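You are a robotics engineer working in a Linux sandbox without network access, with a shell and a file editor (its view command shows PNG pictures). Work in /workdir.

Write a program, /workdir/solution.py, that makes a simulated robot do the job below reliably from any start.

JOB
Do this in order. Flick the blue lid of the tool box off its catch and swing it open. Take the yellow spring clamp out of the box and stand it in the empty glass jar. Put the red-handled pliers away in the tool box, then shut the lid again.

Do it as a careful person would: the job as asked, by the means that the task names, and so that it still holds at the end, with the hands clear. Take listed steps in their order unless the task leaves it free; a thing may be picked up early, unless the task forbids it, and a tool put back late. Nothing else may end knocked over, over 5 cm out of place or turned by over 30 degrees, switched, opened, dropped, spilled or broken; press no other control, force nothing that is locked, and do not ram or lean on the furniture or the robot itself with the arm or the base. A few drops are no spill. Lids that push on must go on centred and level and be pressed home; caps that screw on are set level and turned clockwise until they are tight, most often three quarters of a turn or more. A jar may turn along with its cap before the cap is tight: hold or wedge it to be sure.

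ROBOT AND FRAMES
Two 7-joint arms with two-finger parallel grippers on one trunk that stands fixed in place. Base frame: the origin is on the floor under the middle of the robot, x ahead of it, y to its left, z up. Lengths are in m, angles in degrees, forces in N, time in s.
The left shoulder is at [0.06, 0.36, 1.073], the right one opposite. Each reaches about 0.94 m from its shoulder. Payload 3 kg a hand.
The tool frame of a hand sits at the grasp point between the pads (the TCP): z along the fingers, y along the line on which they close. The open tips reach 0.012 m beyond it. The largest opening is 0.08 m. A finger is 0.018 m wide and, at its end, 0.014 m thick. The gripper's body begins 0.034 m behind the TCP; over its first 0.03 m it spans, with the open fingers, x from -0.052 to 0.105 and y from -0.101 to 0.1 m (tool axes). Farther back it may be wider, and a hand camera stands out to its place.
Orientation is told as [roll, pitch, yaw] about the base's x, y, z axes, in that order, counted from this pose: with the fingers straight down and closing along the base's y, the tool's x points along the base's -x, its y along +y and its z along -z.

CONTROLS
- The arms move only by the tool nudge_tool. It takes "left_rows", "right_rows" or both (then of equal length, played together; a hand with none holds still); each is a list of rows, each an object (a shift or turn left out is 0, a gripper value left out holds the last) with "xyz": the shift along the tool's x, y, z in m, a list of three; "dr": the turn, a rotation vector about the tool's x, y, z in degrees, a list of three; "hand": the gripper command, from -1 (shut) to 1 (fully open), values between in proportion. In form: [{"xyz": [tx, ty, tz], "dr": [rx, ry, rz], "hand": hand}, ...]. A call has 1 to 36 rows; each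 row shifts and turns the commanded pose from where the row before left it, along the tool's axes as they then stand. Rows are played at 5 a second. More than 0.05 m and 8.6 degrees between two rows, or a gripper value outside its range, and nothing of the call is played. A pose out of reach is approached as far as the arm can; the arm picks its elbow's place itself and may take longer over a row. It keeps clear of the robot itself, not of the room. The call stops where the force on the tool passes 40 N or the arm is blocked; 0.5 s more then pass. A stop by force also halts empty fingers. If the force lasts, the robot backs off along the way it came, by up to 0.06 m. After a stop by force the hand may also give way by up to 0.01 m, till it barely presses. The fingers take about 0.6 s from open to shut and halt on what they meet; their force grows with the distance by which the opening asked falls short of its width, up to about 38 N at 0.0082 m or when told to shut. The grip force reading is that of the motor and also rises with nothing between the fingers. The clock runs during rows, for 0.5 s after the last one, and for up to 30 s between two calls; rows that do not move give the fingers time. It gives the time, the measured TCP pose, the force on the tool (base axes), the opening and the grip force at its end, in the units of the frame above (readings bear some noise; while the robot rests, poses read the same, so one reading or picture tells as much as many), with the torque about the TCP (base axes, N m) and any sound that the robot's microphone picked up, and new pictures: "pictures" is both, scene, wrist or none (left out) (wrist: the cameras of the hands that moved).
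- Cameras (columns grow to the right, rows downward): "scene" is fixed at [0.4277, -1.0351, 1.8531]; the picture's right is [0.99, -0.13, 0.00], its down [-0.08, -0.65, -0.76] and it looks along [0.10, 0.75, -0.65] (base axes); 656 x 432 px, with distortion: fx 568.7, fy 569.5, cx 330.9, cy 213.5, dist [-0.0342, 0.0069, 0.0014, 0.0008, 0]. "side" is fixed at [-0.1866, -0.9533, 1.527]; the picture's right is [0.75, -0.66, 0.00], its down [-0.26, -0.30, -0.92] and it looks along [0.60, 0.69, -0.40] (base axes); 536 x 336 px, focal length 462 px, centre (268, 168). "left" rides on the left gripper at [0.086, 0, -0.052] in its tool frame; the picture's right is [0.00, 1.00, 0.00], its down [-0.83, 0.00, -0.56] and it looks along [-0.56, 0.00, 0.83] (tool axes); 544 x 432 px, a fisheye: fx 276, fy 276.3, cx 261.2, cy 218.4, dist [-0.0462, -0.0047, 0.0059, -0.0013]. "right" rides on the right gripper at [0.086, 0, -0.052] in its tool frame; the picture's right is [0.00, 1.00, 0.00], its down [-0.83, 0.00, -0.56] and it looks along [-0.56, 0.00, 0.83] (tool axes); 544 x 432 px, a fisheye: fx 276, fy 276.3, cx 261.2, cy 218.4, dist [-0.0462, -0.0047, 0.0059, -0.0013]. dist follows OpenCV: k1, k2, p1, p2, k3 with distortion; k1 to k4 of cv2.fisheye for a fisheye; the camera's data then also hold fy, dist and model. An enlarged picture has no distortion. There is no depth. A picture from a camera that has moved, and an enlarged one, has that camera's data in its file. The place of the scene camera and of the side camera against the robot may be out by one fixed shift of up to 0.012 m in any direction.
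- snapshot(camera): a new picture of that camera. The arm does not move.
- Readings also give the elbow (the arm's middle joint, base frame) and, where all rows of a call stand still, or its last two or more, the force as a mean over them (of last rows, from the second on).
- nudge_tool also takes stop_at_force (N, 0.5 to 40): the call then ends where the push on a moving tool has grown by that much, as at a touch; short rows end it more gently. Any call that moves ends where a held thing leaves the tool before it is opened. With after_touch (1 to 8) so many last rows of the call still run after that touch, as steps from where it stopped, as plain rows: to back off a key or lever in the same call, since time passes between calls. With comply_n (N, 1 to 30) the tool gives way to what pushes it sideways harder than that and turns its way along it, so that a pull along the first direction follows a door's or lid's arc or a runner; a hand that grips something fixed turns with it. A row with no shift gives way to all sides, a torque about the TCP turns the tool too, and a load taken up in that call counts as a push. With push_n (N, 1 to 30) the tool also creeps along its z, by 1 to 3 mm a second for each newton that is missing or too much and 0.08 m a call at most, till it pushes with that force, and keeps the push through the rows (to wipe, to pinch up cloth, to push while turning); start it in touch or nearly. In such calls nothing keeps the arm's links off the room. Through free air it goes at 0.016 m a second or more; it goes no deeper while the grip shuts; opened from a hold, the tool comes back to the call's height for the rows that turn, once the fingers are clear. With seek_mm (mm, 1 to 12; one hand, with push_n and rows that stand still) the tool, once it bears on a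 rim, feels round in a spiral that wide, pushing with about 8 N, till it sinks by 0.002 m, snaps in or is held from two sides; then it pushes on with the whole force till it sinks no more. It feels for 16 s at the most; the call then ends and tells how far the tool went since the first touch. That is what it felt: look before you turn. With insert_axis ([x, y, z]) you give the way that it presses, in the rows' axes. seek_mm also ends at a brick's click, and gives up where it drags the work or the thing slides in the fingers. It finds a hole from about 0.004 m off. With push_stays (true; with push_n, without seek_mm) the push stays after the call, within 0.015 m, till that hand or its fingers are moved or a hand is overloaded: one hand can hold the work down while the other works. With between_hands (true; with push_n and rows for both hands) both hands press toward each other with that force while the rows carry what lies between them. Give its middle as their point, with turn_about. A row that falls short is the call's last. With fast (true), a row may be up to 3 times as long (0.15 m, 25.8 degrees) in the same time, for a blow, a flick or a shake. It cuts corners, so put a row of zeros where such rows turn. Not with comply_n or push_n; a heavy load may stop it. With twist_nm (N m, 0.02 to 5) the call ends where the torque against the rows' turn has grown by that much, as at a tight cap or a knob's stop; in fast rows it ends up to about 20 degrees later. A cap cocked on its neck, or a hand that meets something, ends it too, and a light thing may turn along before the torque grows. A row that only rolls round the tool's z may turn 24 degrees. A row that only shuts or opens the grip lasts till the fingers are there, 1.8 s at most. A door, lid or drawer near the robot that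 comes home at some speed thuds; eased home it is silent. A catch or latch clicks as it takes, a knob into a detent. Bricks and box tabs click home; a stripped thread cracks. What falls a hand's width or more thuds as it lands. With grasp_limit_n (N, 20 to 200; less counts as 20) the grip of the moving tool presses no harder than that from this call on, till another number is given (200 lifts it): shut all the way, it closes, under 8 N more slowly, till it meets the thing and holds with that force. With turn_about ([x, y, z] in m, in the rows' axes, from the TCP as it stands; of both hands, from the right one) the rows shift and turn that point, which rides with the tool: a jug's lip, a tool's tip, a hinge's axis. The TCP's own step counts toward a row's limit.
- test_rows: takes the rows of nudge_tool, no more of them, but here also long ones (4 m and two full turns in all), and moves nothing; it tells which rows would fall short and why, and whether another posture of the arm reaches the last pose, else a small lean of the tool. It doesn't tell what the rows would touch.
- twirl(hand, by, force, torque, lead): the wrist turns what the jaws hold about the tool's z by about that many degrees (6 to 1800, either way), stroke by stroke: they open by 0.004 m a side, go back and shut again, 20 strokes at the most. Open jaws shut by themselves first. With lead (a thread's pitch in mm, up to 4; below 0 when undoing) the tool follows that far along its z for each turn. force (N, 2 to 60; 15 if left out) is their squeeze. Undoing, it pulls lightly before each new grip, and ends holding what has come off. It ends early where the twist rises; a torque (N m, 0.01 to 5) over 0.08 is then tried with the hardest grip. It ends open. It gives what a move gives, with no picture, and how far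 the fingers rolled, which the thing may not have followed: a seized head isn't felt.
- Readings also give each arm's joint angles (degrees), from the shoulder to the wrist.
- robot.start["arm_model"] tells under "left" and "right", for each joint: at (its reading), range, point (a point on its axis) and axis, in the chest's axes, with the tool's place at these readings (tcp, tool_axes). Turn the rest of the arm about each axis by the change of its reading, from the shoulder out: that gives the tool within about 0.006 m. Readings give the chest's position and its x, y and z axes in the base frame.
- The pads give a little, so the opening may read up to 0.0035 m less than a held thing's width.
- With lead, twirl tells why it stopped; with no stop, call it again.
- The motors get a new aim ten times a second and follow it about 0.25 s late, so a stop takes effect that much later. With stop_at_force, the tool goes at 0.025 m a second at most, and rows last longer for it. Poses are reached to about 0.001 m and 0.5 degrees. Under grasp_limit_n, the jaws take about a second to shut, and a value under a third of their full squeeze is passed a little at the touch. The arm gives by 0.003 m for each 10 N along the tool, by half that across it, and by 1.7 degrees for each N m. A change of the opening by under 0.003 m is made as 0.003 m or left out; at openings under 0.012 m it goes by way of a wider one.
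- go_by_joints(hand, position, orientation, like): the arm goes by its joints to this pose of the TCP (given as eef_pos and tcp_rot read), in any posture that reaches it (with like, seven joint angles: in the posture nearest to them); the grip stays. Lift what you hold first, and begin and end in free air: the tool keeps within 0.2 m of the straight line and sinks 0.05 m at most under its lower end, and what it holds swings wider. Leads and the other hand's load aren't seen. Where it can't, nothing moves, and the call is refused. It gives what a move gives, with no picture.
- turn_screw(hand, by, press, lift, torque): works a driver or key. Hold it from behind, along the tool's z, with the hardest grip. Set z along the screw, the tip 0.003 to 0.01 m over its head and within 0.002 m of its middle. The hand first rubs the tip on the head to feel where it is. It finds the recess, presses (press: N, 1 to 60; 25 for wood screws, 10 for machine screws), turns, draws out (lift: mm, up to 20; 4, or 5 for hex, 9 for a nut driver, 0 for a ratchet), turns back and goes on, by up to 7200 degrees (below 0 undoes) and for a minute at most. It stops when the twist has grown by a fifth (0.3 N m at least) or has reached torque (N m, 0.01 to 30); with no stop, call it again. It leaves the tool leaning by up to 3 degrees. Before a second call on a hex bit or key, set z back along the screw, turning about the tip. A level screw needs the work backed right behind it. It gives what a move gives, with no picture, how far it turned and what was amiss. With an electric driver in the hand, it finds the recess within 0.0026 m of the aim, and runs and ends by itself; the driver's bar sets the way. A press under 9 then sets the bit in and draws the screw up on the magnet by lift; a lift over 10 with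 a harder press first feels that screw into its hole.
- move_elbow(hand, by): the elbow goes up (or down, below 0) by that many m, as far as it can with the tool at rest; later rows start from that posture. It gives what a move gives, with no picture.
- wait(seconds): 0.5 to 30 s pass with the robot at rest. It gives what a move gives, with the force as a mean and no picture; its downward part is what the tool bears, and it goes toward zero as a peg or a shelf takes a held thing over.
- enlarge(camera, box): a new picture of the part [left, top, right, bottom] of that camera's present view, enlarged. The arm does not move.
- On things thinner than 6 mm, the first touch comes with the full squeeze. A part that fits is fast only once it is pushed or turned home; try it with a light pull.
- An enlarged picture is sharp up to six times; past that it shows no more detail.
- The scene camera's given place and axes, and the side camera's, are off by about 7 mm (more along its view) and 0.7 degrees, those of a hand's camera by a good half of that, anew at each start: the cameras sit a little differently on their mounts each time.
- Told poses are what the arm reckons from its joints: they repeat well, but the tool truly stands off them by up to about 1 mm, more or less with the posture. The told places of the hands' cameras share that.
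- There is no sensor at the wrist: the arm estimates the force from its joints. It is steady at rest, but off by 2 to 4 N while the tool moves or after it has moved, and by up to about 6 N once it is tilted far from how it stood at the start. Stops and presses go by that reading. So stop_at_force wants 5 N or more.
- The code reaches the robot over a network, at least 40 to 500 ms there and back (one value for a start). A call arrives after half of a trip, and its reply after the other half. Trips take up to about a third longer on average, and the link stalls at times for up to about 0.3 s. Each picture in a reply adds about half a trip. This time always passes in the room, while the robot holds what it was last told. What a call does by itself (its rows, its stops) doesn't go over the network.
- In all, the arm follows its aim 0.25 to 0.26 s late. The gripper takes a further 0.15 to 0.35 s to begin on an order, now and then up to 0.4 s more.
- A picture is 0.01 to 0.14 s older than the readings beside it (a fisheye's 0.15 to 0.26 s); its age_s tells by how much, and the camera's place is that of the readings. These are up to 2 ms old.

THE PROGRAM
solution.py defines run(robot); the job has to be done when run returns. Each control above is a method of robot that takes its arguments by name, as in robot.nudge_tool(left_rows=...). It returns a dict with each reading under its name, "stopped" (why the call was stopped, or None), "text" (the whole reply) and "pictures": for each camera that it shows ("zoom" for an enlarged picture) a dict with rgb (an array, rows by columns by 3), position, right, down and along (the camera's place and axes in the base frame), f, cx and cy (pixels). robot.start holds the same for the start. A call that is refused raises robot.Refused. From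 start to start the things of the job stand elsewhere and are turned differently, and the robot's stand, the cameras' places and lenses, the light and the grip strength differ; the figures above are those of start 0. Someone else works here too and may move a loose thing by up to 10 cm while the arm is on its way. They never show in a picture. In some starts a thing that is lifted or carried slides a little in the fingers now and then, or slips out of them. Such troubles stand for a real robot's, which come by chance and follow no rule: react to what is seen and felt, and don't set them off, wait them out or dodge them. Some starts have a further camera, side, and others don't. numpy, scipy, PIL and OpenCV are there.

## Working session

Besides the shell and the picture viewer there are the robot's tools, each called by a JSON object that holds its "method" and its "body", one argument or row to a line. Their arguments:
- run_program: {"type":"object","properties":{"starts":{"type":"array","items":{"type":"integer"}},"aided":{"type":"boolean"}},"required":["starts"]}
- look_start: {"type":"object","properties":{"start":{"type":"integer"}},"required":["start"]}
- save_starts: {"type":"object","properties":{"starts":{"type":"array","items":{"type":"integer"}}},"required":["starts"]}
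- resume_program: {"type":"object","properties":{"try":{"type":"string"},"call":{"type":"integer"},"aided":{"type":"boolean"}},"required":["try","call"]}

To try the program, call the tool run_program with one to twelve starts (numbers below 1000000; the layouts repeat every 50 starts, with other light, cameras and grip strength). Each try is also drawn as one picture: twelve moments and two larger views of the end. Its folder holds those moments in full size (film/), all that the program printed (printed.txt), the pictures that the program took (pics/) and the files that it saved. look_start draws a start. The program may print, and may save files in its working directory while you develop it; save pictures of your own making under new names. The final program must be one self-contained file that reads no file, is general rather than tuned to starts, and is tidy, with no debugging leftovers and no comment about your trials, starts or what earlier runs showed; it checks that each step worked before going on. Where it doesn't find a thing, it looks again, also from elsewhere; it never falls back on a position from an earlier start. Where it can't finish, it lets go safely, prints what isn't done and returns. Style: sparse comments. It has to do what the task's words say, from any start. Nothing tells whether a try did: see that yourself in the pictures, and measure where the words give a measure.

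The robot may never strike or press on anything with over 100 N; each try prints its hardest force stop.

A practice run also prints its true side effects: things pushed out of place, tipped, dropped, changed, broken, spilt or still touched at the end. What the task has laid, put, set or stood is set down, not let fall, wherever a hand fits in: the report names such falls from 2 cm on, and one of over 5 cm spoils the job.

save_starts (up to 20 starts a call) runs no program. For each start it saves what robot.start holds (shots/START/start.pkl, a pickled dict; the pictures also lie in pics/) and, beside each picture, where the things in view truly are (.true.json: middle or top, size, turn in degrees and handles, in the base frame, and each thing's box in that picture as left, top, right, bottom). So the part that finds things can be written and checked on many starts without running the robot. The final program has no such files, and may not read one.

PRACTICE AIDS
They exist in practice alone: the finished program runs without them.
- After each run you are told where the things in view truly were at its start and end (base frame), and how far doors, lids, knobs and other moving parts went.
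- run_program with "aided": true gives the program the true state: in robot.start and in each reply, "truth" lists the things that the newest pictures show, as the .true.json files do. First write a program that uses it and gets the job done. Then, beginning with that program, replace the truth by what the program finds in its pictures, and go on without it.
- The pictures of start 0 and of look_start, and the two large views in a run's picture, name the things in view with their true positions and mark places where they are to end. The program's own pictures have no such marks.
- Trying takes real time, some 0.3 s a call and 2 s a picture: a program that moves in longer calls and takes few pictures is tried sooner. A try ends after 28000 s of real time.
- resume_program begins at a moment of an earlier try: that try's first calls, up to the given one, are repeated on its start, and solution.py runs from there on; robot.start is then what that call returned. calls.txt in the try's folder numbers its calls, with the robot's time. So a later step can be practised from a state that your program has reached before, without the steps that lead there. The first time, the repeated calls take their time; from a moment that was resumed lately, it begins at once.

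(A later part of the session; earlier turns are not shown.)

```bash
cd /workdir; cat src/60_job.py
```

```text
# ---------------------------------------------------------------- the job

FACING = np.array([[0.0, 0.0, 1.0], [0.0, -1.0, 0.0], [1.0, 0.0, 0.0]])
FLIPPED = np.diag([1.0, -1.0, -1.0])
AJAR, HALF_OPEN = 2.2, 60.0
LID_ROOM = -0.014
AT_LID = {"touch": ("box",), "skip": ("lid",)}
# The hand's pitch with the lid shut and with it open, and how little each pair is liked.
PITCHES = {(shut, wide): abs(shut) / 10 + abs(wide - 47) / 25 for shut in (0, -15, -28) for wide in (16, 31, 47, 63)}
# Lifted by its handles, the clamp sags to about this angle.
CLAMP_SAG = 25.0
# Set down at such a slant, a tool swivels flat between the pads.
SLANTS = (0, -10, 10, -20, 20)
# Places along the counter to look down from; 0 is over the box.
STATIONS = (-0.38, -0.52, -0.26, 0.0, 0.38, 0.26, 0.5)


def hand_pose(thing, seat):
    """The hand's pose that brings a thing, seated so in it, to the pose given."""
    axes = thing[1] @ seat[1].T
    return thing[0] - axes @ seat[0], axes


def spots_on(where, xs, ys):
    return place(where, lattice(np.arange(*xs, 0.004), np.arange(*ys, 0.004), [0]))[:, :2]


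class Job:
    def __init__(self, robot):
        self.robot = robot
        readings = dict(robot.start)
        self.hands = [Hand(robot, readings, side) for side in HANDS]
        self.planner = Planner(self.hands)
        self.room = self.box = self.home = self.jar = None
        self.lid = 0.0
        self.clamp_taken = self.pliers_laid = False
        self.look_first = {CLAMP: 0.0, PLIERS: 0.38}

    # -- moving about

    def holder(self):
        return next((hand for hand in self.hands if hand.held), None)

    def reach(self, ways, hand=None, **options):
        """Brings a hand to the start of the best of the ways, with the other arm out of the way."""
        hand = hand or self.holder() or self.planner.best_hand(ways, **options)
        for other in self.hands:
            if other is not hand:
                self.park(other)
        hand.parked = False
        way = self.planner.bring(hand, ways, **options)
        if "opening" in options:
            hand.set_opening(options["opening"])
        return hand, way

    def park(self, hand):
        if hand.parked:
            return
        side = 1 if hand.side == "left" else -1
        ways = [Way([(spot, rot("z", yaw) @ FINGERS_DOWN)], -8 * np.linalg.norm(spot[:2] - self.box[:2]))
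                for spot in lattice([0.34, 0.42, 0.5], side * np.array([0.2, 0.3, 0.4]), [1.2, 1.33])
                for yaw in (-45, 0, 45)]
        self.planner.bring(hand, ways)
        hand.parked = True

    # -- looking

    def note_room(self, where):
        self.room = np.array(where)
        for name, blocks in (("counter", COUNTER), ("furniture", FURNITURE)):
            self.planner.put(name, blocks, pose_at(where, np.zeros(3), np.eye(3)))

    def note_box(self, where, lid):
        self.box, self.lid = np.array(where), lid
        self.planner.put("box", BOX_WALLS, pose_at(where, np.zeros(3), np.eye(3)))
        self.planner.put("lid", LID, pose_at(where, HINGE, rot("y", lid)))

    def note_jar(self, spot, blocks=JAR):
        self.jar = spot
        self.planner.put("jar", blocks, pose_at([*spot, self.room[2]], np.zeros(3), np.eye(3)))

    def counter_spots(self):
        spots = spots_on(self.room, (-0.19, 0.14), (-0.76, 0.76))
        return spots[(np.abs(local(self.box, at_height(spots, 0))[:, :2]) > [0.108, 0.2]).any(1)]

    def see_box(self, hand, *looks):
        """Takes the box's place from a new picture; each look is a set of edges with a lid angle."""
        view = hand.look()
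        for reach, (edges, lid) in itertools.product((0.028, 0.11), looks):
            where, angle, agree = fit_box(view, self.box, lid, edges, reach)
            if agree > 0.42:
                self.note_box(where, angle)
                return view
        raise Trouble("the tool box does not look as it should")

    def see_jar(self, view):
        spots = self.counter_spots()
        spots = spots[self.planner.distances(at_height(spots, 0.85), ("box", "furniture")) > 0.03]
        if self.jar is not None:
            spots = spots[np.linalg.norm(spots - self.jar, axis=1) < 0.16]
        spot, match = find_jar(view, spots, 0.004)
        return spot if match > 0.03 else None

    def see_tool(self, view, tool, floor):
        spots = spots_on(self.box, (-0.095, 0.095), (-0.19, 0.19)) if floor == BOX_FLOOR else self.counter_spots()
        where, match = find_lying(view, tool, floor, spots)
        if match < 0.5:
            return None
        self.look_first[tool] = local(self.room, [*where[:2], 0])[1]
        return where

    def see_held(self, hand):
        view = hand.look()
        seat, match = find_held(view, hand.held, hand.pose(), hand.seat)
        if match > 0.35:
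            seat, match = fit_held(view, hand.held, hand.pose(), (seat, hand.seat))
        if match < 0.35:
            name = hand.held.name
            hand.move(shifted(hand.aim, 0.03 * UP))
            self.lay_on_counter(hand)
            raise Trouble(f"the {name} sat askew in the fingers")
        hand.seat = seat
        return view

    def look_into_box(self, hand=None):
        ways = [Way([pose_at(self.box, [-0.005, 0, z], rot("y", -lean) @ FINGERS_DOWN)], lean / 20 + 10 * abs(z - 1.06))
                for z in (1.04, 1.06, 1.09) for lean in (0, 15)]
        hand, _ = self.reach(ways, hand)
        return self.see_box(hand, (FROM_ABOVE, WIDE_OPEN))

    def look_at_counter(self, y):
        """A picture from above this station along the counter, or None if no hand gets there."""
        ways = [Way([pose_at(self.room, [x, y, 1.12], rot("z", yaw) @ rot("y", -lean) @ FINGERS_DOWN)],
                    abs(yaw) / 60 + lean / 30) for x in (-0.12, -0.06) for yaw in span(90, 45) for lean in (0, 20, 40)]
        try:
            return self.reach(ways)[0].look()
        except OutOfReach:
            return None

    def locate_jar(self):
        self.jar = None
        self.planner.put("jar", JAR_UNSEEN, pose_at(self.room, np.zeros(3), np.eye(3)))
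        for view in filter(None, map(self.look_at_counter, filter(None, STATIONS))):
            spot = self.see_jar(view)
            if spot is not None:
                return self.note_jar(spot)
        raise Trouble("the jar cannot be found")

    def locate(self, tool, hand=None):
        """Where the tool lies, and on which floor."""
        first = self.look_first[tool] if abs(self.look_first[tool]) > 0.2 else 0.0
        for y in sorted(STATIONS, key=lambda station: abs(station - first)):
            view = self.look_at_counter(y) if y else self.look_into_box(hand)
            for floor in (TABLE_Z,) if y else (BOX_FLOOR, TABLE_Z):
                where = view and self.see_tool(view, tool, floor)
                if where is not None:
                    return where, floor
        raise Trouble(f"the {tool.name} cannot be found")

    def survey(self):
        for turn in (0, 35, -70, 35):
            for hand in self.hands if turn else ():
                hand.move((hand.aim[0], rot("z", turn) @ hand.aim[1]))
            views = [hand.look() for hand in self.hands]
            where, match = find_shut_box(views)
            if match > 0.3:
                break
        else:
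            raise Trouble("the tool box is not in sight")
        self.note_room(where)
        self.note_box(where, 0.0)
        spot = self.see_jar(views[0])
        self.locate_jar() if spot is None else self.note_jar(spot)

    # -- the lid

    def facing(self, x, z, pitch=0.0):
        return pose_at(self.box, [x, 0, z], rot("y", pitch) @ FACING)

    def front_pose(self):
        return self.facing(-0.19, 0.965)

    def flick_poses(self):
        return [self.facing(-0.135, 0.885), self.facing(-0.114, 0.885), self.facing(-0.112, 0.975)]

    def tab_pose(self, angle, pitches, off=0.0, where=None):
        """The pose that pinches the tab by its ends with the lid at this angle, or stands so far off it."""
        axes = rot("y", pitches[0] + (pitches[1] - pitches[0]) * angle / WIDE_OPEN) @ FACING
        point = on_lid(TAB - [off, 0, 0], angle) - axes @ [-0.0055, 0, 0.008]
        return pose_at(self.box if where is None else where, point, axes)

    def over_lid_pose(self, pitches):
        return shifted(self.tab_pose(WIDE_OPEN, pitches, 0.025), rot("z", self.box[2]) @ [-0.055, 0, 0])

    def swing_poses(self, start, end, pitches, low_place, high_place):
        """The tab's arc; the box is slid from one place to the other while the lid is low."""
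        return [self.tab_pose(angle, pitches, where=low_place + (high_place - low_place) * np.clip((angle - 3) / 9, 0, 1))
                for angle in np.linspace(start, end, 36)]

    def roomy_place(self):
        """Where the box has to stand for its lid to open without meeting what is behind it."""
        pull = min(0.0, LID_ROOM - local(self.room, [*self.box[:2], 0])[0])
        return np.append(place(self.box, [pull, 0, 0])[:2], self.box[2])

    def home_place(self):
        return self.box + np.append(np.clip(self.home[:2] - self.box[:2], -0.03, 0.03), 0)

    def opening_poses(self, pitches):
        return self.swing_poses(AJAR, WIDE_OPEN - 1, pitches, self.box, self.roomy_place())

    def closing_poses(self, pitches):
        return self.swing_poses(self.lid, 3, pitches, self.home_place(), self.box)

    def see_front(self, hand):
        self.see_box(hand, (FROM_FRONT, 1.0), (FROM_ABOVE, WIDE_OPEN))

    def latched(self, hand):
        return self.lid < hand.shut_lid_angle + AJAR / 2

    def face_box(self, to_open=False):
        """Looks at the catch from in front; if to open it, from a posture that will do for flick and swing."""
        for _ in range(3):
            before, flick = self.box, [self.front_pose(), *self.flick_poses()]
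            if to_open:
                ways = [Way(flick + self.opening_poses(pitches), cost) for pitches, cost in PITCHES.items()] + [Way(flick, 8.0)]
            else:
                ways = [Way(flick[:1])] + [Way([self.facing(-0.165, 0.955, pitch)], 1.0) for pitch in (0, -15, -28)]
            hand, _ = self.reach(ways, opening=0.0, **AT_LID)
            self.see_front(hand)
            if np.linalg.norm(self.box[:2] - before[:2]) < 0.03:
                break
        return hand

    def flick(self, hand, stroke):
        before, under, above = self.flick_poses()
        hand.move(before, step=0.02)
        hand.move(under, step=0.005)
        with hand.leaving_by(self.facing(-0.146, 0.93), self.front_pose()):
            rise = under[1].T @ (above[0] - under[0])
            count = round(np.linalg.norm(rise) / stroke)
            hand.aim = above
            hand.play([{"xyz": (rise / count).tolist()}] * count, fast=True)
            hand.follow([self.facing(-0.1145, 0.958), self.facing(-0.116, 0.93)], step=0.005, stop_at_force=15)
        self.see_front(hand)

    @contextmanager
    def pinching_tab(self, hand, angle, pitches):
        hand.move(self.tab_pose(angle, pitches, 0.025))
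        try:
            hand.feel(self.tab_pose(angle, pitches), 10)
            if not 0.066 < hand.grip(0.0) < 0.074:
                raise Trouble("the fingers missed the lid's tab")
            yield
        finally:
            hand.grip(FULL_OPENING)
            hand.follow([shifted(hand.aim, 0.025 * unit(hand.aim[0] - place(self.box, HINGE)))], step=0.01)

    def raise_lid(self):
        ways = [Way([self.tab_pose(AJAR, pitches, 0.045), *self.opening_poses(pitches), self.over_lid_pose(pitches)], cost, pitches)
                for pitches, cost in PITCHES.items()]
        hand, way = self.reach(ways, opening=FULL_OPENING, **AT_LID)
        self.see_box(hand, (FROM_FRONT, AJAR))
        with self.pinching_tab(hand, AJAR, way.note):
            hand.check(hand.follow(self.opening_poses(way.note), step=0.02))
            self.note_box(self.roomy_place(), WIDE_OPEN)
        hand.move(self.over_lid_pose(way.note))
        self.see_box(hand, (OVER_OPEN_LID, WIDE_OPEN))

    def open_lid(self):
        self.note_box(self.box, 0.0)
        hand = self.face_box(to_open=True)
        if self.home is None:
            self.home = self.box
            self.lid = hand.shut_lid_angle = np.clip(self.lid, -0.6, 0.6)
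            if np.linalg.norm(self.box[:2] - self.room[:2]) < 0.03:
                self.note_room(self.box)
        for stroke in (0.045, 0.09, 0.09):
            if self.latched(hand):
                self.flick(hand, stroke)
        if self.latched(hand):
            raise Trouble("the lid stays on its catch")
        if self.lid < HALF_OPEN:
            self.raise_lid()

    def lower_lid(self):
        ways = [Way([self.over_lid_pose(pitches), *self.closing_poses(pitches)], cost, pitches) for pitches, cost in PITCHES.items()]
        hand, way = self.reach(ways, opening=FULL_OPENING, **AT_LID)
        self.see_box(hand, (OVER_OPEN_LID, WIDE_OPEN))
        with self.pinching_tab(hand, self.lid, way.note):
            hand.check(hand.follow(self.closing_poses(way.note), step=0.02))
            self.note_box(self.home_place(), AJAR)
            for angle in (1.5, 0.5, -0.5, -1.3, -2.1):
                if hand.heard("click") or hand.follow([self.tab_pose(angle, way.note)], step=0.002):
                    break
            hand.follow([self.tab_pose(0.5, way.note)], step=0.002)

    def press_lid(self):
        ways = [Way([self.facing(-0.07, z, pitch) for z in (1.06, 0.99)], (90 - pitch) / 30) for pitch in (45, 60, 75, 90)]
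        hand, way = self.reach(ways, opening=0.0, touch=("lid",))
        with hand.leaving_by(way.poses[0]):
            hand.follow(way.poses[1:], step=0.003, stop_at_force=35)

    def shut_lid(self):
        try:
            self.lower_lid() if self.lid > HALF_OPEN else self.press_lid()
        finally:
            self.note_box(self.box, AJAR)
            hand = self.face_box()
        if not self.latched(hand):
            raise Trouble("the lid has not latched")

    # -- taking and leaving things

    def grasp_ways(self, tool, where, floor):
        sides, skews = ((0,), (0,)) if tool is CLAMP else ((0, 180), (0, -10, 10))
        slants = [*itertools.product(skews, span(20, 5)), *itertools.product((0,), (-44, -36, -28, 28, 36, 44))]
        ways = []
        for side, (skew, lean), more in itertools.product(sides, slants, (0, 15)):
            flat = rot("z", where[2] + skew)
            axes, raised = (flat @ rot("y", a) @ rot("z", side) @ FLIPPED for a in (lean, lean + np.copysign(more, lean)))
            lowest = 0.012 * np.cos(np.radians(lean)) + 0.009 * abs(np.sin(np.radians(lean)))
            grasp = np.array([*where[:2], floor + max(lowest + 0.002, tool.thickness / 2 + 0.0045)]), axes
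            hanging = rot("z", where[2]) @ rot("y", CLAMP_SAG if tool is CLAMP else 0)
            seat = axes.T @ UP * (floor + tool.thickness / 2 - grasp[0][2]), axes.T @ hanging
            # The clamp's handles flare: the fingers come down where it is narrower and slide back.
            landing = shifted(grasp, flat[:, 0] * (0.007 if tool is CLAMP else 0.0))
            ways.append(Way([backed((grasp[0], raised), 0.14), shifted(grasp, 0.05 * UP), landing, grasp],
                            (abs(lean) + abs(skew) + more / 3) / 6 + (side != sides[-1]), seat))
        return ways

    def free_spots(self, tool):
        """Places on the counter with room round them, each with how little it is liked."""
        for x, y in itertools.product((-0.11, -0.05), (-0.6, -0.46, -0.32, 0.35, 0.42)):
            spot = place(self.room, [x, y, TABLE_Z])
            room = self.planner.distances(spot, ("jar",))
            if room > 0.085:
                yield spot[:2], 20 * (tool is CLAMP and y > 0) + 4 * (y < 0) + 4 * (room < 0.12) + (x < -0.1)

    def drag_ways(self, tool, where, floor):
        """Ways to slide a tool toward free room, straight or round a corner, with the shut fingers pressing on it."""
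        middle = place(where, [0.03 if tool is CLAMP else 0, 0, 0])[:2]
        spots = [self.box[:2]] if floor == BOX_FLOOR else [spot for spot, _ in self.free_spots(tool)]
        shift = min(at_height(spots - middle, 0), key=np.linalg.norm)
        along = rot("z", self.room[2])[:, 1]
        routes = [(0, shift, 0), ((shift @ along) * along, shift, 1), (0, shift / 3, 4)]
        points = place(where, at_height(tool.presses, floor + tool.thickness + 0.012))
        ways = []
        for (k, point), (*legs, cost), yaw, lean in itertools.product(enumerate(points), routes, range(0, 360, 20), span(36, 12)):
            start = point, rot("z", self.room[2] + yaw) @ rot("y", lean) @ FINGERS_DOWN
            corner, end = (shifted(start, leg) for leg in legs)
            ways.append(Way([backed(start, 0.16), backed(start, 0.11), start, corner, end, backed(end, 0.14)],
                            cost + abs(lean) / 8 + (k > 0)))
        return ways

    def hover(self, tool, where, floor, ways_to, hand, opening):
        """Comes down over the tool in two stages, following it if it has been moved."""
        for _ in range(4):
            chosen, way = self.reach(ways_to(where), hand, opening=opening)
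            for stage in (0, 1):
                if stage:
                    chosen.move(way.poses[1])
                before, where = where, self.see_tool(chosen.look(), tool, floor)
                if where is None or np.linalg.norm(where[:2] - before[:2]) > 0.008 or abs(wrap(where[2] - before[2])) > 5:
                    break
                way.poses = [pose_at(where, local(before, p), rot("z", -before[2]) @ axes) for p, axes in way.poses]
            else:
                return chosen, way
            chosen.move(way.poses[0])
            if where is None:
                raise Trouble(f"the {tool.name} went out of sight")
        raise Trouble(f"the {tool.name} would not stay put")

    def take(self, tool, where, floor, hand):
        hand, way = self.hover(tool, where, floor, lambda seen: self.grasp_ways(tool, seen, floor), hand, FULL_OPENING)
        top, low, landing, grasp = way.poses
        with hand.leaving_by(low, top):
            hand.move(shifted(landing, 0.028 * UP), step=0.015)
            if hand.feel(landing, 12) > 0.005:
                raise Trouble(f"the fingers landed on the {tool.name}")
            if tool is CLAMP:
                hand.follow([grasp], step=0.003)
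            hand.grip(*tool.closing)
            if not hand.grips_something() or abs(hand.opening() - tool.width) > 0.007:
                hand.grip(FULL_OPENING)
                raise Trouble(f"the fingers missed the {tool.name}")
            hand.held, hand.seat = tool, way.note
        self.see_held(hand)
        return hand

    def draw_aside(self, tool, where, floor):
        hand, way = self.hover(tool, where, floor, lambda seen: self.drag_ways(tool, seen, floor), None, 0.0)
        start, *path = way.poses[2:5]
        hand.move(shifted(start, 0.015 * UP), step=0.015)
        if hand.feel(shifted(start, -0.01 * UP), 5) < 0.018:
            sunk = (hand.aim[0] - start[0]) * UP
            hand.follow([shifted(pose, sunk) for pose in path], step=0.008, push_n=5, insert_axis=(-UP @ start[1]).tolist())
        hand.aim = hand.pose()
        hand.move(backed(hand.aim, 0.14))

    def pick_up(self, tool, hand=None):
        """Finds the tool and takes it, first making room round it if need be; None for pliers that are put away."""
        for _ in range(4):
            where, floor = self.locate(tool, hand)
            put_away = tool is PLIERS and floor == BOX_FLOOR
            if put_away and self.pliers_laid:
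                return None
            try:
                return self.take(tool, where, floor, hand)
            except OutOfReach:
                if put_away:
                    return None
                self.draw_aside(tool, where, floor)
        raise Trouble(f"no hand fits round the {tool.name}")

    def lay_down(self, hand, way):
        top, down = way.poses
        with hand.leaving_by(top):
            left = hand.feel(shifted(down, -0.003 * UP), 9)
            hand.check(None)
            if left > 0.02:
                raise Trouble(f"the {hand.held.name} met something on the way down")
            hand.release(hand.opening() + 0.016)

    def lay_on_counter(self, hand):
        ways = []
        for (spot, cost), yaw, slant in itertools.product(self.free_spots(hand.held), range(0, 360, 30), SLANTS):
            lying = np.append(spot, TABLE_Z + hand.held.thickness / 2), rot("z", self.room[2] + yaw) @ rot("y", slant)
            down = hand_pose(lying, hand.seat)
            ways.append(Way([shifted(down, 0.14 * UP), down], cost + abs(slant) / 3))
        way = self.reach(ways, hand)[1]
        self.look_first[hand.held] = local(self.room, way.poses[1][0])[1]
        self.lay_down(hand, way)

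    # -- the clamp

    def over_jar(self, seat, heading, tip_z):
        axes = rot("z", heading) @ STANDING
        return hand_pose((np.array([*self.jar, tip_z]) - axes @ CLAMP_TIP, axes), seat)

    def jar_ways(self, seat):
        ways = []
        for heading, side in itertools.product(self.room[2] + span(120, 15), (-1, 1)):
            watch = pose_at([*self.jar, heading], [0.0, 0.125 * side, 1.1], rot("y", -25) @ FINGERS_DOWN)
            down = [self.over_jar(seat, heading, z) for z in (JAR_RIM + 0.02, JAR_FLOOR + 0.008)]
            ways.append(Way([watch, *down, shifted(down[1], rot("z", heading) @ [-0.05, 0, 0])], 0, heading))
        return ways

    def clamp_stands(self):
        ways = [Way([pose_at([*self.jar, heading], [-0.07, 0, 1.03], rot("y", -55) @ FINGERS_DOWN)])
                for heading in self.room[2] + span(60, 15)]
        return standing_match(self.reach(ways)[0].look(), self.jar) > 0.2

    def take_clamp(self):
        hand = self.planner.best_hand(self.jar_ways((np.zeros(3), rot("y", -CLAMP_SAG) @ FLIPPED)), skip=("jar",))
        self.pick_up(CLAMP, hand)
        self.clamp_taken = True
        hand.check(hand.follow([shifted(hand.aim, (1.08 - hand.aim[0][2]) * UP)], step=0.02))
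        hand.aim = hand.pose()
        return hand

    def dip(self, hand, heading):
        """Lowers the pads into the mouth; False if the clamp or the jar is not where it should be."""
        def at(height):
            return self.over_jar(hand.seat, heading, JAR_RIM + height)

        hand.move(at(0.025), step=0.02, turn=5)
        if jar_has_moved(self.see_held(hand), self.jar):
            return False
        hand.move(at(0.01))
        left = hand.feel(at(-0.008), 8)
        hand.check(None)
        return left < 0.004 and not jar_has_moved(self.see_held(hand), self.jar) and apart(hand.aim, at(-0.008)) < 0.012

    def aim_at_jar(self, hand):
        """Brings the clamp's pads into the jar's mouth; gives the hand's heading."""
        for _ in range(6):
            heading = self.reach(self.jar_ways(hand.seat), hand, skip=("jar",))[1].note
            before, spot = self.jar, self.see_jar(self.see_held(hand))
            if spot is None:
                self.locate_jar()
                continue
            self.note_jar(spot)
            if np.linalg.norm(spot - before) < 0.02:
                if self.dip(hand, heading):
                    return heading
                hand.move(shifted(hand.aim, 0.05 * UP))
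        raise Trouble("the clamp cannot be lined up with the jar")

    def stand_clamp(self, hand, heading):
        above, mouth, through, deep = (self.over_jar(hand.seat, heading, z)
                                       for z in (JAR_RIM + 0.02, JAR_RIM - 0.012, 0.86, JAR_FLOOR + 0.011))
        left = hand.feel(through, 8, by=[mouth])
        hand.check(None)
        if left > 0.008:
            hand.move(above, step=0.01)
            raise Trouble("the clamp does not go into the jar")
        # Its handles are wider than the mouth: squeezed, and taken higher a second time, they let it down to the floor.
        hand.grip(0.0)
        hand.feel(deep, 8)
        hand.release(FULL_OPENING)
        with hand.leaving_by(shifted(deep, rot("z", heading) @ [-0.055, 0, 0.014])):
            hand.follow([shifted(deep, 0.018 * UP)], step=0.006)
            hand.grip(0.0)
            hand.feel(shifted(deep, -0.001 * UP), 7)
            hand.release(FULL_OPENING)
        self.note_jar(self.jar, JAR + CLAMP_IN_JAR)
        with hand.leaving_by(shifted(hand.aim, 0.12 * UP)):
            if standing_match(hand.look(), self.jar) < 0.2:
                raise Trouble("the clamp does not stand in the jar")

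    def move_clamp(self):
        if self.jar is None:
            self.locate_jar()
        hand = self.holder()
        if hand is None and self.clamp_taken and self.clamp_stands():
            return self.note_jar(self.jar, JAR + CLAMP_IN_JAR)
        hand = hand or self.take_clamp()
        self.stand_clamp(hand, self.aim_at_jar(hand))

    # -- the pliers

    def stowing_ways(self, seat):
        """The hand fits the box only when turned well across it."""
        ways = []
        for turn, half, x, slant in itertools.product((-50, -42, -34, 34, 42, 50), (0, 180), span(0.028, 0.004), SLANTS):
            lying = pose_at(self.box, [x, 0, BOX_FLOOR + PLIERS.thickness / 2], rot("z", turn + half) @ rot("y", slant))
            down = hand_pose(lying, seat)
            ways.append(Way([shifted(down, 0.19 * UP), down], abs(slant) / 3))
        return ways

    def stowing_hand(self):
        """The hand that has to take the pliers, if only one reaches into the box."""
        options = self.planner.rank(self.stowing_ways((np.zeros(3), FLIPPED)), self.hands, skip=("other arm",))
        able = {hand for _, hand, _ in options}
        return able.pop() if len(able) == 1 else None

    def aim_at_box(self, hand):
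        """Brings the pliers over their place in the box; None if the hand won't fit as they sit in it."""
        self.look_into_box(hand)
        for _ in range(3):
            try:
                way = self.reach(self.stowing_ways(hand.seat), hand, margin=0.005)[1]
            except OutOfReach:
                break
            before = hand.seat
            self.see_held(hand)
            if apart(before, hand.seat) < 0.016:
                return way
        return None

    def stow_pliers(self):
        for _ in range(3):
            hand = self.holder() or self.pick_up(PLIERS, self.stowing_hand())
            if hand is None:
                return
            way = self.aim_at_box(hand)
            if way is None:
                self.lay_on_counter(hand)
                continue
            self.lay_down(hand, way)
            self.pliers_laid = True
            if self.see_tool(hand.look(), PLIERS, BOX_FLOOR) is not None:
                return
        raise Trouble("the pliers cannot be brought into the box")

    # -- ending

    def let_go(self):
        hand = self.holder()
        with suppress(Trouble):
            if hand:
                self.lay_on_counter(hand)
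        if hand and hand.held:
            hand.feel(shifted(hand.aim, (TABLE_Z + 0.012 - hand.aim[0][2]) * UP), 8)
            hand.release(FULL_OPENING)
            hand.follow([backed(hand.aim, 0.12)], step=0.015, stop_at_force=15)

    def stand_clear(self):
        for hand in self.hands if self.box is not None else ():
            with suppress(Trouble):
                self.park(hand)


def attempt(name, step):
    for _ in range(6):
        try:
            step()
            return True
        except Trouble as trouble:
            print(f"Trying to {name}: {trouble}.")
    return False


def run(robot):
    job = Job(robot)
    steps = [("find the tool box and the jar", job.survey), ("open the lid", job.open_lid),
             ("stand the clamp in the jar", job.move_clamp), ("put the pliers in the box", job.stow_pliers),
             ("shut the lid", job.shut_lid)]
    while steps and attempt(*steps[0]):
        steps.pop(0)
    job.let_go()
    job.stand_clear()
    print("Not done: " + ", ".join(name for name, _ in steps) + "." if steps else "Done.")
```

```bash
cd /workdir; cat src/00_head.py src/10_view.py
```

```text
"""Open the tool box, stand its spring clamp in the jar, put the pliers in the box and shut it."""
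import itertools
import warnings
from contextlib import contextmanager, suppress
from dataclasses import dataclass

import cv2
import numpy as np
from scipy.spatial.distance import cdist
from scipy.spatial.transform import Rotation

warnings.filterwarnings("ignore", message="Gimbal lock")

HANDS = ("right", "left")
UP = np.array([0.0, 0.0, 1.0])
FINGERS_DOWN = np.diag([-1.0, 1.0, -1.0])
FULL_OPENING = 0.08
TABLE_Z = 0.82


class Trouble(Exception):
    """A step that could not be done."""


class OutOfReach(Trouble):
    """No arm can go the way asked."""


# ---------------------------------------------------------------- geometry

def rot(axis, degrees):
    return Rotation.from_euler(axis, degrees, degrees=True).as_matrix()


def rotvec(degrees):
    return Rotation.from_rotvec(degrees, degrees=True).as_matrix()


def turn_between(a, b):
    return Rotation.from_matrix(a.T @ b).as_rotvec(degrees=True)


def unit(v):
    return v / np.maximum(np.linalg.norm(v, axis=-1, keepdims=True), 1e-12)


def wrap(degrees):
    return (degrees + 180.0) % 360.0 - 180.0


def place(where, points):
    """Points of a thing that stands at where = (x, y, yaw), in the base frame; takes many wheres too."""
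    where, points = np.asarray(where, float), np.asarray(points, float)
    x, y, yaw = (where[..., k].reshape(where.shape[:-1] + (1,) * (points.ndim - 1)) for k in range(3))
    cos, sin = np.cos(np.radians(yaw)), np.sin(np.radians(yaw))
    ahead, left, up = np.moveaxis(points, -1, 0)
    return np.stack(np.broadcast_arrays(x + cos * ahead - sin * left, y + sin * ahead + cos * left, up), -1)


def local(where, points):
    return (np.asarray(points, float) - [where[0], where[1], 0.0]) @ rot("z", where[2])


def pose_at(where, point, axes):
    return place(where, point), rot("z", where[2]) @ axes


def shifted(pose, by):
    return pose[0] + by, pose[1]


def backed(pose, distance):
    return shifted(pose, -distance * pose[1][:, 2])


def apart(a, b):
    """How far two poses are from each other, with a degree counted as 2 mm."""
    return np.linalg.norm(a[0] - b[0]) + 0.002 * np.linalg.norm(turn_between(a[1], b[1]))


def fill_in(poses, step, turn):
    """The way through the poses in small steps, less the first pose."""
    way = []
    for (start, before), (end, after) in itertools.pairwise(poses):
        swing = turn_between(before, after)
        count = int(max(np.linalg.norm(end - start) / step, np.linalg.norm(swing) / turn)) + 1
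        way += [(start + (end - start) * k / count, before @ rotvec(swing * k / count)) for k in range(1, count + 1)]
    return way


def lattice(*axes):
    return np.stack(np.meshgrid(*axes, indexing="ij"), -1).reshape(-1, len(axes))


def at_height(spots, z):
    return np.pad(spots, ((0, 0), (0, 1)), constant_values=z)


def span(half, step):
    count = int(round(half / step))
    return np.arange(-count, count + 1) * step


# ---------------------------------------------------------------- pictures

GREY, BLUE, GREEN, YELLOW, RED = (1 / 3, 1 / 3, 1 / 3), (-1, 0, 1), (-1, 1, 0), (0.5, 0.5, -1), (1, -2, 1)


class View:
    """A picture with its lens; mount corrects the camera's told place (shift, turn in its axes)."""

    def __init__(self, picture, mount=np.zeros(6)):
        self.rgb = np.asarray(picture["rgb"])
        u, _, v = np.linalg.svd(np.array([picture[k] for k in ("right", "down", "along")], float))
        self.position = np.array(picture["position"], float) + mount[:3] @ (u @ v)
        self.axes = rotvec(mount[3:]).T @ (u @ v)
        self.focal = np.array([picture["f"], picture.get("fy", picture["f"])], float)
        self.centre = np.array([picture["cx"], picture["cy"]], float)
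        self.dist = np.array(picture.get("dist", np.zeros(5)), float)
        self.fisheye = picture.get("model") == "fisheye"
        self.log = np.log(cv2.GaussianBlur(self.rgb.astype(np.float32), (0, 0), 0.8) + 8)
        self.open = np.zeros(self.rgb.shape[:2], np.float32)
        self.open[3:-3, 3:-3] = 1
        if self.fisheye:
            rows, columns = np.indices(self.open.shape)
            self.open *= np.hypot(columns - self.centre[0], rows - self.centre[1]) < 0.96 * self.focal[0]

    def mask_gripper(self, pose, opening):
        def drawn(points):
            return self.project(pose[0] + np.array(points) @ pose[1].T).round().astype(np.int32)

        for side in (-1, 1):
            tip = lattice([-0.01, 0.01], side * (opening / 2 + np.array([-0.002, 0.016])), [0.013, -0.005])
            root = lattice([-0.011, 0.011], side * (opening / 2 + np.array([0.005, 0.029])), [-0.02, -0.034])
            cv2.fillConvexPoly(self.open, cv2.convexHull(drawn(np.vstack([tip, root]))), 0)
        body = drawn(lattice([0.022], span(0.1, 0.01), [-0.034]))
        cv2.fillPoly(self.open, [np.vstack([body, [[body[-1, 0], 2000], [body[0, 0], 2000]]]).astype(np.int32)], 0)

    def pixels(self, rays):
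        k = self.dist
        if self.fisheye:
            side = np.hypot(rays[..., 0], rays[..., 1]) + 1e-12
            angle = np.arctan2(side, rays[..., 2])
            a2 = angle * angle
            scale = angle * (1 + a2 * (k[0] + a2 * (k[1] + a2 * (k[2] + a2 * k[3])))) / side
            return rays[..., :2] * scale[..., None] * self.focal + self.centre
        flat = rays[..., :2] / np.maximum(rays[..., 2:], 1e-3)
        r2 = np.minimum((flat * flat).sum(-1, keepdims=True), 2.0)
        return flat * (1 + r2 * (k[0] + r2 * k[1])) * self.focal + self.centre

    def project(self, points):
        return self.pixels((np.asarray(points, float) - self.position) @ self.axes.T)

    def shows(self, uv):
        return sample(self.open, uv) > 0.5

    def contrast(self, red, green, blue):
        return self.log @ np.array([red, green, blue], np.float32)


def sample(image, uv):
    flat = np.ascontiguousarray(uv, np.float32).reshape(-1, 2)
    padded = np.pad(flat, ((0, -len(flat) % 256), (0, 0))).reshape(-1, 256, 2)
    values = cv2.remap(image, padded, None, cv2.INTER_LINEAR).reshape(-1, *image.shape[2:])
    return values[:len(flat)].reshape(uv.shape[:-1] + image.shape[2:])


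def best_fit(score, trials, steps, rounds=4):
    """The best of the trials, refined on ever finer lattices, and its score."""
    for k in range(rounds + 1):
        values = np.concatenate([score(part) for part in np.array_split(trials, len(trials) // 4000 + 1)])
        best = trials[values.argmax()]
        trials = best + lattice(*[span(2, 1) * step / 2 ** (k + 1) for step in steps])
    return best, values.max()


def edge(start, end, high_side, count):
    """Points along an edge, each with a neighbour along it and one on its high side."""
    start, end = np.array(start, float), np.array(end, float)
    points = start + np.outer((np.arange(count) + 0.5) / count, end - start)
    return np.stack([points, points + 0.001 * unit(end - start), points + 0.001 * np.array(high_side)], 1)


def outline(corners, z, count):
    """Edges from corner to corner (x, y), with the high side on the right."""
    corners = at_height(np.array(corners), z)
    return np.concatenate([edge(a, b, np.cross(unit(b - a), UP), count) for a, b in itertools.pairwise(corners)])


def both_sides(*edges):
    edges = np.concatenate(edges)
    return np.concatenate([edges, edges * [1, -1, 1]])


def edge_normals(uv):
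    along = unit(uv[..., 1, :] - uv[..., 0, :])
    normal = np.stack([-along[..., 1], along[..., 0]], -1)
    return normal * np.sign(((uv[..., 2, :] - uv[..., 0, :]) * normal).sum(-1, keepdims=True))


def edge_steps(image, uv, reach):
    normal = edge_normals(uv)
    return sample(image, uv[..., 0, :] + reach * normal) - sample(image, uv[..., 0, :] - reach * normal)


def fit_edges(view, tint, pixels_of, guess, sigma, reaches, least, either=False):
    """Adjusts the parameters till the edges lie on steps of their tint in the picture.

    Returns them with the share of the edge points in sight that agree."""
    x, sigma = np.array(guess, float), np.array(sigma, float)
    agree = 0.0
    for reach in reaches:
        uv = pixels_of(x)
        at, normal = uv[:, 0], edge_normals(uv)
        ok = view.shows(at)
        if ok.sum() < 10:
            return x, 0.0
        offsets = span(reach + 2.5, 0.5)
        profile = (sample(view.log, at[:, None] + offsets[:, None] * normal[:, None]) * np.reshape(tint, (-1, 1, 3))).sum(-1)
        answer = profile[:, 8:-2] - profile[:, 2:-8]
        answer = np.where(np.reshape(either, (-1, 1)), np.abs(answer), answer)
        offsets = offsets[5:-5]
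        best = (answer * np.exp(-0.5 * (offsets / reach) ** 2))[:, 1:-1].argmax(1) + 1
        before, peak, after = (answer[np.arange(len(at)), best + d] for d in (-1, 0, 1))
        miss = offsets[best] + np.clip(0.25 * (after - before) / np.maximum(2 * peak - before - after, 1e-6), -1, 1)
        trust = ok * np.clip(peak / least - 0.5, 0, 1)
        slope = np.stack([((pixels_of(x + 0.01 * d)[:, 0] - at) * normal).sum(-1) * 100 for d in np.diag(sigma)], 1)
        step = np.zeros(len(x))
        for scale in (reach, reach / 2, max(reach / 4, 0.7), max(reach / 4, 0.7)):
            weight = trust / (1 + ((miss - slope @ step) / scale) ** 2) ** 2 / 2
            step = np.linalg.solve(slope.T * weight @ slope + np.eye(len(x)),
                                   slope.T @ (weight * miss) - (x - guess) / sigma)
        x += step * sigma
        agree = ((np.abs(miss - slope @ step) < 1.5) & (trust > 0.3)).sum() / ok.sum()
    return x, agree


# ---------------------------------------------------------------- hand cameras

CAMERA_PLACE = np.array([0.0864, 0.0, -0.0517])
CAMERA_AXES = np.array([[0.0, 1.0, 0.0], [-0.827, 0.0, -0.5622], [-0.5622, 0.0, 0.827]])


def finger_edges(opening):
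    """Edges of the fingers in the tool frame, and which of them may be lighter on either side."""
    y = opening / 2
    pad = both_sides(edge([0.0088, y + 0.0092, -0.004], [0.0088, y + 0.0092, 0.0098], [0, 1, 0], 14),
                     edge([0.0075, y + 0.008, -0.0046], [-0.008, y + 0.008, -0.0046], [0, 1, 0], 12))
    rim = both_sides(edge([0.0088, y + 0.0144, -0.004], [0.0088, y + 0.0144, 0.0098], [0, 1, 0], 6),
                     edge([0.0088, y + 0.001, 0.0108], [0.0088, y + 0.0135, 0.0108], [0, 0, 1], 8),
                     edge([-0.0088, y + 0.001, -0.0046], [-0.0088, y + 0.007, -0.0046], [0, 0, 1], 4),
                     edge([0.0088, y + 0.0166, -0.0062], [0.0088, y + 0.0258, -0.0195], [0, 1, 0], 6))
    return np.concatenate([pad, rim]), np.arange(len(pad) + len(rim)) >= len(pad)


def find_mount(picture, opening):
    """How a hand camera sits off its told place, from where it sees its own fingers."""
    view = View(picture)
    edges, either = finger_edges(opening)
    rays = (edges - CAMERA_PLACE) @ CAMERA_AXES.T
    shifts = lattice(span(0.0091, 0.0007), span(0.0091, 0.0007), span(0.013, 0.001))
    steps = edge_steps(view.contrast(*GREY), view.pixels(rays[::2] - shifts[:, None, None]), 2.0)
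    score = np.clip(np.where(either[::2], np.abs(steps), steps), -0.3, 0.3).mean(1)
    guess = np.append(shifts[score.argmax()], 0.0)
    x, agree = fit_edges(view, GREY, lambda x: view.pixels((rays - x[:3]) @ rot("z", x[3])), guess,
                         [0.003, 0.003, 0.003, 0.4], (4, 3, 2, 2), 0.08, either=either)
    return np.array([*x[:3], 0.0, 0.0, x[3]]), agree
```

```bash
cd /workdir; cat src/20_find.py
```

```text
# ---------------------------------------------------------------- the box
# Its frame: x from the catch to the hinge, origin on the floor under its middle.

HINGE = np.array([0.106, 0.0, 0.944])
TAB = np.array([-0.2125, 0.0, 0.006])
BOX_FLOOR, BOX_RIM, WIDE_OPEN = 0.824, 0.943, 105.0

PLATE_EDGES = both_sides(edge([-0.215, 0.0904, 0.004], [-0.215, 0.0904, 0.019], [0, -1, 0], 6),
                         edge([-0.215, 0.1313, 0.004], [-0.215, 0.1313, 0.019], [0, 1, 0], 6),
                         edge([-0.214, 0.097, 0.023], [-0.214, 0.127, 0.023], [0, 0, 1], 8))
PLATE_FEET = both_sides(edge([-0.214, 0.097, -0.0129], [-0.214, 0.127, -0.0129], [0, 0, -1], 8))
SEAM_EDGES = both_sides(edge([-0.21, 0.04, 0.0004], [-0.21, 0.086, 0.0004], [0, 0, 1], 8))
SKIRT_EDGES = both_sides(edge([-0.19, 0.1963, 0.0014], [-0.02, 0.1963, 0.0014], [0, -1, 0], 8))
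BACK_EDGES = both_sides(edge([-0.001, 0.0, 0], [-0.001, 0.18, 0], [-1, 0, 0], 10))
RIM_EDGES = both_sides(edge([-0.085, 0.1974, BOX_RIM], [0.085, 0.1974, BOX_RIM], [0, -1, 0], 12),
                       edge([-0.1036, 0.0, BOX_RIM], [-0.1036, 0.08, BOX_RIM], [1, 0, 0], 8),
                       edge([-0.1036, 0.15, BOX_RIM], [-0.1036, 0.18, BOX_RIM], [1, 0, 0], 4))
NO_EDGES = np.zeros((0, 3, 3))
FROM_FRONT = (NO_EDGES, np.concatenate([PLATE_EDGES, SEAM_EDGES]))
FROM_ABOVE = (RIM_EDGES, np.concatenate([SKIRT_EDGES, BACK_EDGES]))
OVER_OPEN_LID = (NO_EDGES, np.concatenate([PLATE_EDGES, PLATE_FEET, SKIRT_EDGES]))


def on_lid(points, angle):
    return HINGE + np.asarray(points) @ rot("y", angle).T


def find_shut_box(views):
    """Roughly where the box stands, from the blue of its lid."""
    inner = lattice(span(0.088, 0.022), span(0.18, 0.03), [0.975])
    inner = inner[(np.abs(inner[:, :2]) > [0.08, 0.17]).any(1)]
    outer = inner * [0.116 / 0.088, 0.21 / 0.18, 1]
    masks = [cv2.GaussianBlur(np.clip(view.contrast(*BLUE) * 3, 0, 1), (0, 0), 1.5) for view in views]

    def score(trials):
        total = 0
        for view, mask in zip(views, masks):
            uv_in, uv_out = view.project(place(trials, inner)), view.project(place(trials, outer))
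            total = total + ((sample(mask, uv_in) - sample(mask, uv_out)) * view.shows(uv_in)).mean(1)
        return total / len(views)

    trials = lattice(0.55 + span(0.35, 0.025), span(0.8, 0.025), span(90, 15))
    trials = trials[np.abs(np.degrees(np.arctan2(trials[:, 1], trials[:, 0])) - trials[:, 2]) < 45]
    return best_fit(score, trials, [0.025, 0.025, 15])


def fit_box(view, where, angle, edges, reach):
    """The box's place and its lid's angle, and how well the picture agrees."""
    blue = cv2.GaussianBlur(view.contrast(*BLUE), (0, 0), 3)

    def pixels_of(places, lid):
        return view.project(place(places, np.concatenate([edges[0], on_lid(edges[1], lid)])))

    def score(trials):
        uv = pixels_of(trials, angle)
        return (np.clip(edge_steps(blue, uv, 7.0), -0.4, 0.4) * view.shows(uv[..., 0, :])).mean(1)

    def refined(guess):
        x, agree = fit_edges(view, BLUE, lambda x: pixels_of(x[:3], x[3]), [*guess, angle],
                             [0.01, 0.01, 3, 0.4 if len(edges[0]) else 3], (16, 12, 8, 5, 3, 3), 0.15)
        lid = pixels_of(x[:3], x[3])[len(edges[0]):]
        inside = lid[:, 0] + 8 * edge_normals(lid)
        shown = view.shows(inside)
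        is_blue = ((sample(blue, inside) > 0.13) & shown).sum() > max(shown.sum() / 2, 8)
        return x[:3], x[3], agree * is_blue

    step = 0.004 if reach < 0.05 else 0.007
    trials = where + lattice(span(reach, step), span(reach, step), span(200 * reach, 2))
    rough, _ = best_fit(score, trials, [step, step, 2], 2)
    return max(refined(where), refined(rough), key=lambda fit: fit[2])


# ---------------------------------------------------------------- the jar

JAR_RIM, JAR_FLOOR = 0.932, 0.828


def ring(radius, z, count):
    turn = np.linspace(0, 2 * np.pi, count, endpoint=False)
    return np.stack([radius * np.cos(turn), radius * np.sin(turn), np.full(count, z)], -1)


JAR_RINGS = np.vstack([ring(0.032, 0.931, 36), ring(0.0335, 0.922, 24), ring(0.039, 0.824, 24)])


def find_jar(view, trials, step, in_sight=70):
    """The best of these places for the jar, from the thin green rings at its neck and foot."""
    size = 0.003 * view.focal[0] / np.linalg.norm([*trials.mean(0), JAR_RIM] - view.position)
    green = cv2.GaussianBlur(view.contrast(*GREEN), (0, 0), max(0.4 * size, 0.5))
    disc = cv2.getStructuringElement(cv2.MORPH_ELLIPSE, (2 * int(3 * size) + 3,) * 2)
    lines = np.minimum(cv2.morphologyEx(green, cv2.MORPH_TOPHAT, disc), 0.2)
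    lines -= cv2.GaussianBlur(lines, (0, 0), 2 * size)

    def score(trials):
        uv = view.project(JAR_RINGS + at_height(trials, 0)[:, None])
        shown = view.shows(uv)
        return (sample(lines, uv) * shown).sum(1) / np.maximum(shown.sum(1), in_sight)

    return best_fit(score, trials, [step, step], 3)


def jar_has_moved(view, jar):
    """Whether a close picture should show some of the jar's neck at this place, and doesn't."""
    if view.shows(view.project(JAR_RINGS + [*jar, 0])).sum() < 16:
        return False
    spot, match = find_jar(view, jar + lattice(span(0.016, 0.002), span(0.016, 0.002)), 0.002, 16)
    return match < 0.025 or np.linalg.norm(spot - jar) > 0.008


# ---------------------------------------------------------------- the pliers and the clamp
# Their frames: x toward the jaws, origin where the fingers take them.

def red(view):
    return (np.minimum(view.contrast(*RED), view.contrast(1, -1, 0)) - 0.24) / 0.22


def yellow(view):
    return (view.contrast(-1, 2, -1) - 0.25) / 0.3


@dataclass(eq=False)
class Tool:
    """How one half of a tool looks (points on its coloured parts, plain ones beside them, edges) and how it is held."""
    name: str
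    colour: object
    tint: tuple
    coloured: np.ndarray
    plain: np.ndarray
    coloured_edges: list
    grey_edges: list
    pivot: float
    splays: tuple
    squeezed: float
    thickness: float
    closing: tuple
    width: float
    presses: list
    balls: list

    def marks(self, splay=0.0):
        """The coloured and the plain points of both halves, with each handle swung out by that angle."""
        pivot = np.array([self.pivot, 0, 0])
        halves = ((points - pivot) @ rot("z", splay) + pivot for points in (self.coloured, self.plain))
        return [np.vstack([half, half * [1, -1, 1]]) for half in halves]


def stripe(path, count, aside=(0.0,)):
    x = np.linspace(path[0][0], path[-1][0], count)
    y = np.interp(x, *np.transpose(path))
    return np.vstack([np.stack([x, y + shift, 0 * x], -1) for shift in aside])


HANDLE = [(-0.086, 0.02), (-0.035, 0.019), (0.009, 0.013)]
PLIERS = Tool(
    "pliers", red, RED, coloured=stripe(HANDLE, 12),
    plain=np.vstack([stripe(HANDLE, 12, (-0.0115, 0.0115)), [[-0.093, 0.02, 0.008], [0.017, 0.012, 0.005]] * 3]),
    coloured_edges=[outline([(-0.082, 0.0258), (-0.05, 0.0266), (-0.022, 0.0256)], 0, 6),
                    outline([(0.005, 0.006), (-0.005, 0.0072), (-0.025, 0.0115), (-0.05, 0.0134), (-0.082, 0.0132)], 0, 4),
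                    outline([(-0.0875, 0.016), (-0.0875, 0.023)], 0.005, 6)],
    grey_edges=[outline([(0.036, 0.0118), (0.066, 0.012), (0.083, 0.0062)], 0.002, 6),
                outline([(0.0845, 0.005), (0.0845, 0.001)], 0.002, 4),
                outline([(0.06, 0.0004), (0.083, 0.0005)], 0.003, 6),
                outline([(0.016, 0.0052), (0.026, 0.003)], 0, 3)],
    pivot=0.043, splays=(0, 3, 6, 9, 12, 15, 18), squeezed=0.6, thickness=0.016, closing=(0.0,), width=0.046,
    presses=[(0.043, 0), (0.07, 0), (-0.01, 0.019), (-0.01, -0.019)],
    balls=[[0.076, 0, 0, 0.008], [0.04, 0, 0, 0.012], [-0.084, 0.02, 0, 0.008], [-0.084, -0.02, 0, 0.008]])
SLEEVE, PAD = [(-0.04, 0.04), (0.002, 0.035)], [(0.091, 0.004), (0.105, 0.004)]
CLAMP = Tool(
    "clamp", yellow, YELLOW, coloured=np.vstack([stripe(SLEEVE, 6), stripe(PAD, 4)]),
    plain=np.vstack([stripe(SLEEVE, 6, (-0.0105, 0.0105)), stripe(PAD, 4, (0.008,)),
                     [[0.112, 0.004, 0], [0.083, 0.004, 0], [0.015, 0.034, 0], [-0.052, 0.041, 0]] * 2]),
    coloured_edges=[outline([(0.107, 0.0102), (0.107, 0.0068)], 0.0112, 5),
                    outline([(0.0884, 0.0062), (0.0884, 0.0095)], -0.0112, 5),
                    outline([(0.091, 0.0106), (0.105, 0.0113)], 0.0112, 6),
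                    outline([(-0.0453, 0.0325), (-0.0453, 0.037)], 0.0068, 6),
                    outline([(-0.037, 0.0416), (-0.022, 0.0409)], 0.0056, 6)],
    grey_edges=[outline([(0.01, 0.0313), (0.03, 0.0296), (0.05, 0.0295), (0.066, 0.0298), (0.078, 0.0288),
                         (0.087, 0.0265), (0.094, 0.0236)], 0, 4),
                outline([(-0.034, 0.0254), (-0.015, 0.0201), (0.005, 0.0158), (0.022, 0.0132)], 0, 4),
                outline([(0.057, 0.0133), (0.07, 0.0142), (0.081, 0.0131)], 0, 3),
                outline(ring(0.0066, 0, 16)[:9, :2] + [0.04, 0], 0.0104, 1)],
    pivot=0.042, splays=(0,), squeezed=4.3, thickness=0.023, closing=(0.076, 0.0725, 0.069), width=0.068,
    presses=[(0.042, 0), (-0.015, 0.03), (-0.015, -0.03), (0.065, 0.022), (0.065, -0.022)],
    balls=[[0.098, 0, 0, 0.012], [0.07, 0.016, 0, 0.012], [0.07, -0.016, 0, 0.012]])
CLAMP_TIP = np.array([0.108, 0.0, 0.0])
STANDING = np.array([[0.0, 0.0, -1.0], [0.0, -1.0, 0.0], [-1.0, 0.0, 0.0]])


def colour_mask(view, colour, distance):
    blur = max(0.0012 * view.focal[0] / distance, 0.6)
    return cv2.GaussianBlur(np.clip(colour(view), 0, 1), (0, 0), blur)


def mark_score(view, mask, coloured, plain):
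    """How well the points match the mask, with the worse half of the tool counting more."""
    on, off = (sample(mask, view.project(points)).reshape(len(points), 2, -1).mean(-1) for points in (coloured, plain))
    return ((on - off).mean(1) + (on - off).min(1)) / 2


def find_lying(view, tool, floor, spots):
    """Where the tool lies flat on this floor over one of the spots, and how well it matches."""
    z = floor + 0.6 * tool.thickness
    mask = colour_mask(view, tool.colour, view.position[2] - z)
    uv = view.project(at_height(spots, z))
    hits = spots[(sample(mask, uv) > 0.4) & view.shows(uv)]
    hits = at_height(hits[::len(hits) // 200 + 1], 0.0)
    yaws = np.arange(0, 360, 8.0)
    found = None, 0.0
    for splay in tool.splays if len(hits) else ():
        coloured, plain = (points + z * UP for points in tool.marks(splay))
        offsets = place(np.outer(yaws, UP), coloured[1:len(coloured) // 2:4])
        offsets[..., 2] = -yaws[:, None]
        fit = best_fit(lambda trials: mark_score(view, mask, place(trials, coloured), place(trials, plain)),
                       (hits[:, None, None] - offsets).reshape(-1, 3), [0.006, 0.006, 6])
        found = max(found, fit, key=lambda option: option[1])
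        if found[1] > 0.85:
            break
    return found


def find_held(view, tool, pose, guess):
    """Roughly how the tool sits in the hand (its origin and axes in the tool frame), and how well it matches."""
    mask = colour_mask(view, tool.colour, 0.11)
    coloured, plain = tool.marks(-tool.squeezed)

    def seats(trials):
        axes = guess[1] @ Rotation.from_euler("YZ", trials[:, :2], degrees=True).as_matrix()
        return guess[0] + trials[:, 2:3] * axes[..., 0] + trials[:, 3:] * axes[..., 2], axes

    def score(trials):
        origin, axes = seats(trials)
        origin, axes = pose[0] + origin @ pose[1].T, np.swapaxes(pose[1] @ axes, 1, 2)
        match = mark_score(view, mask, origin[:, None] + coloured @ axes, origin[:, None] + plain @ axes)
        return match - 0.01 * ((trials / [12, 20, 0.008, 0.003]) ** 2).sum(1)

    best, match = best_fit(score, lattice(span(100, 4), span(9, 3), span(0.028, 0.004), span(0.004, 0.004)),
                           [4, 3, 0.004, 0.004])
    origin, axes = (part[0] for part in seats(best[None]))
    return (origin - tool.thickness / 4 * axes[:, 2], axes), match


def fit_held(view, tool, pose, guesses):
    """The tool's seat in the hand, closely, from its outline; and how well the picture agrees."""
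    pivot = np.array([tool.pivot, 0, 0])
    half = np.concatenate(tool.coloured_edges + tool.grey_edges) - pivot
    grey = np.tile(np.arange(len(half)) >= sum(map(len, tool.coloured_edges)), 2)

    def refined(guess, pitch):
        def seat(x):
            return x[:3], guess[1] @ rot("y", x[3]) @ rot("z", x[4])

        def pixels_of(x):
            origin, axes = seat(x)
            return view.project(pose[0] + (origin + both_sides(half @ rot("z", x[5]) + pivot) @ axes.T) @ pose[1].T)

        x, agree = fit_edges(view, np.where(grey[:, None], GREY, tool.tint), pixels_of, [*guess[0], pitch, 0, 0],
                             [0.006, 0.002, 0.006, 6, 3, 1.5], (12, 8, 6, 4, 3, 2, 2), 0.15, grey)
        return seat(x), agree

    return max(itertools.starmap(refined, itertools.product(guesses, span(10, 5))), key=lambda fit: fit[1])


def standing_match(view, jar):
    """How well the picture shows the clamp standing jaws down in the jar."""
    mask = colour_mask(view, yellow, np.linalg.norm([*jar, JAR_RIM] - view.position))
    coloured, plain = ((points - CLAMP_TIP) @ STANDING.T for points in CLAMP.marks(-2.0))

    def score(trials):
        turn = np.swapaxes(Rotation.from_euler("ZY", trials[:, :2], degrees=True).as_matrix(), 1, 2)
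        neck = np.array([*jar, JAR_RIM])
        drop = np.outer(trials[:, 2] - JAR_RIM, UP)[:, None]
        return mark_score(view, mask, neck + (coloured + drop) @ turn, neck + (plain + drop) @ turn)

    return best_fit(score, lattice(span(90, 10), span(16, 4), 0.84 + span(0.016, 0.004)), [10, 4, 0.004], 2)[1]
```

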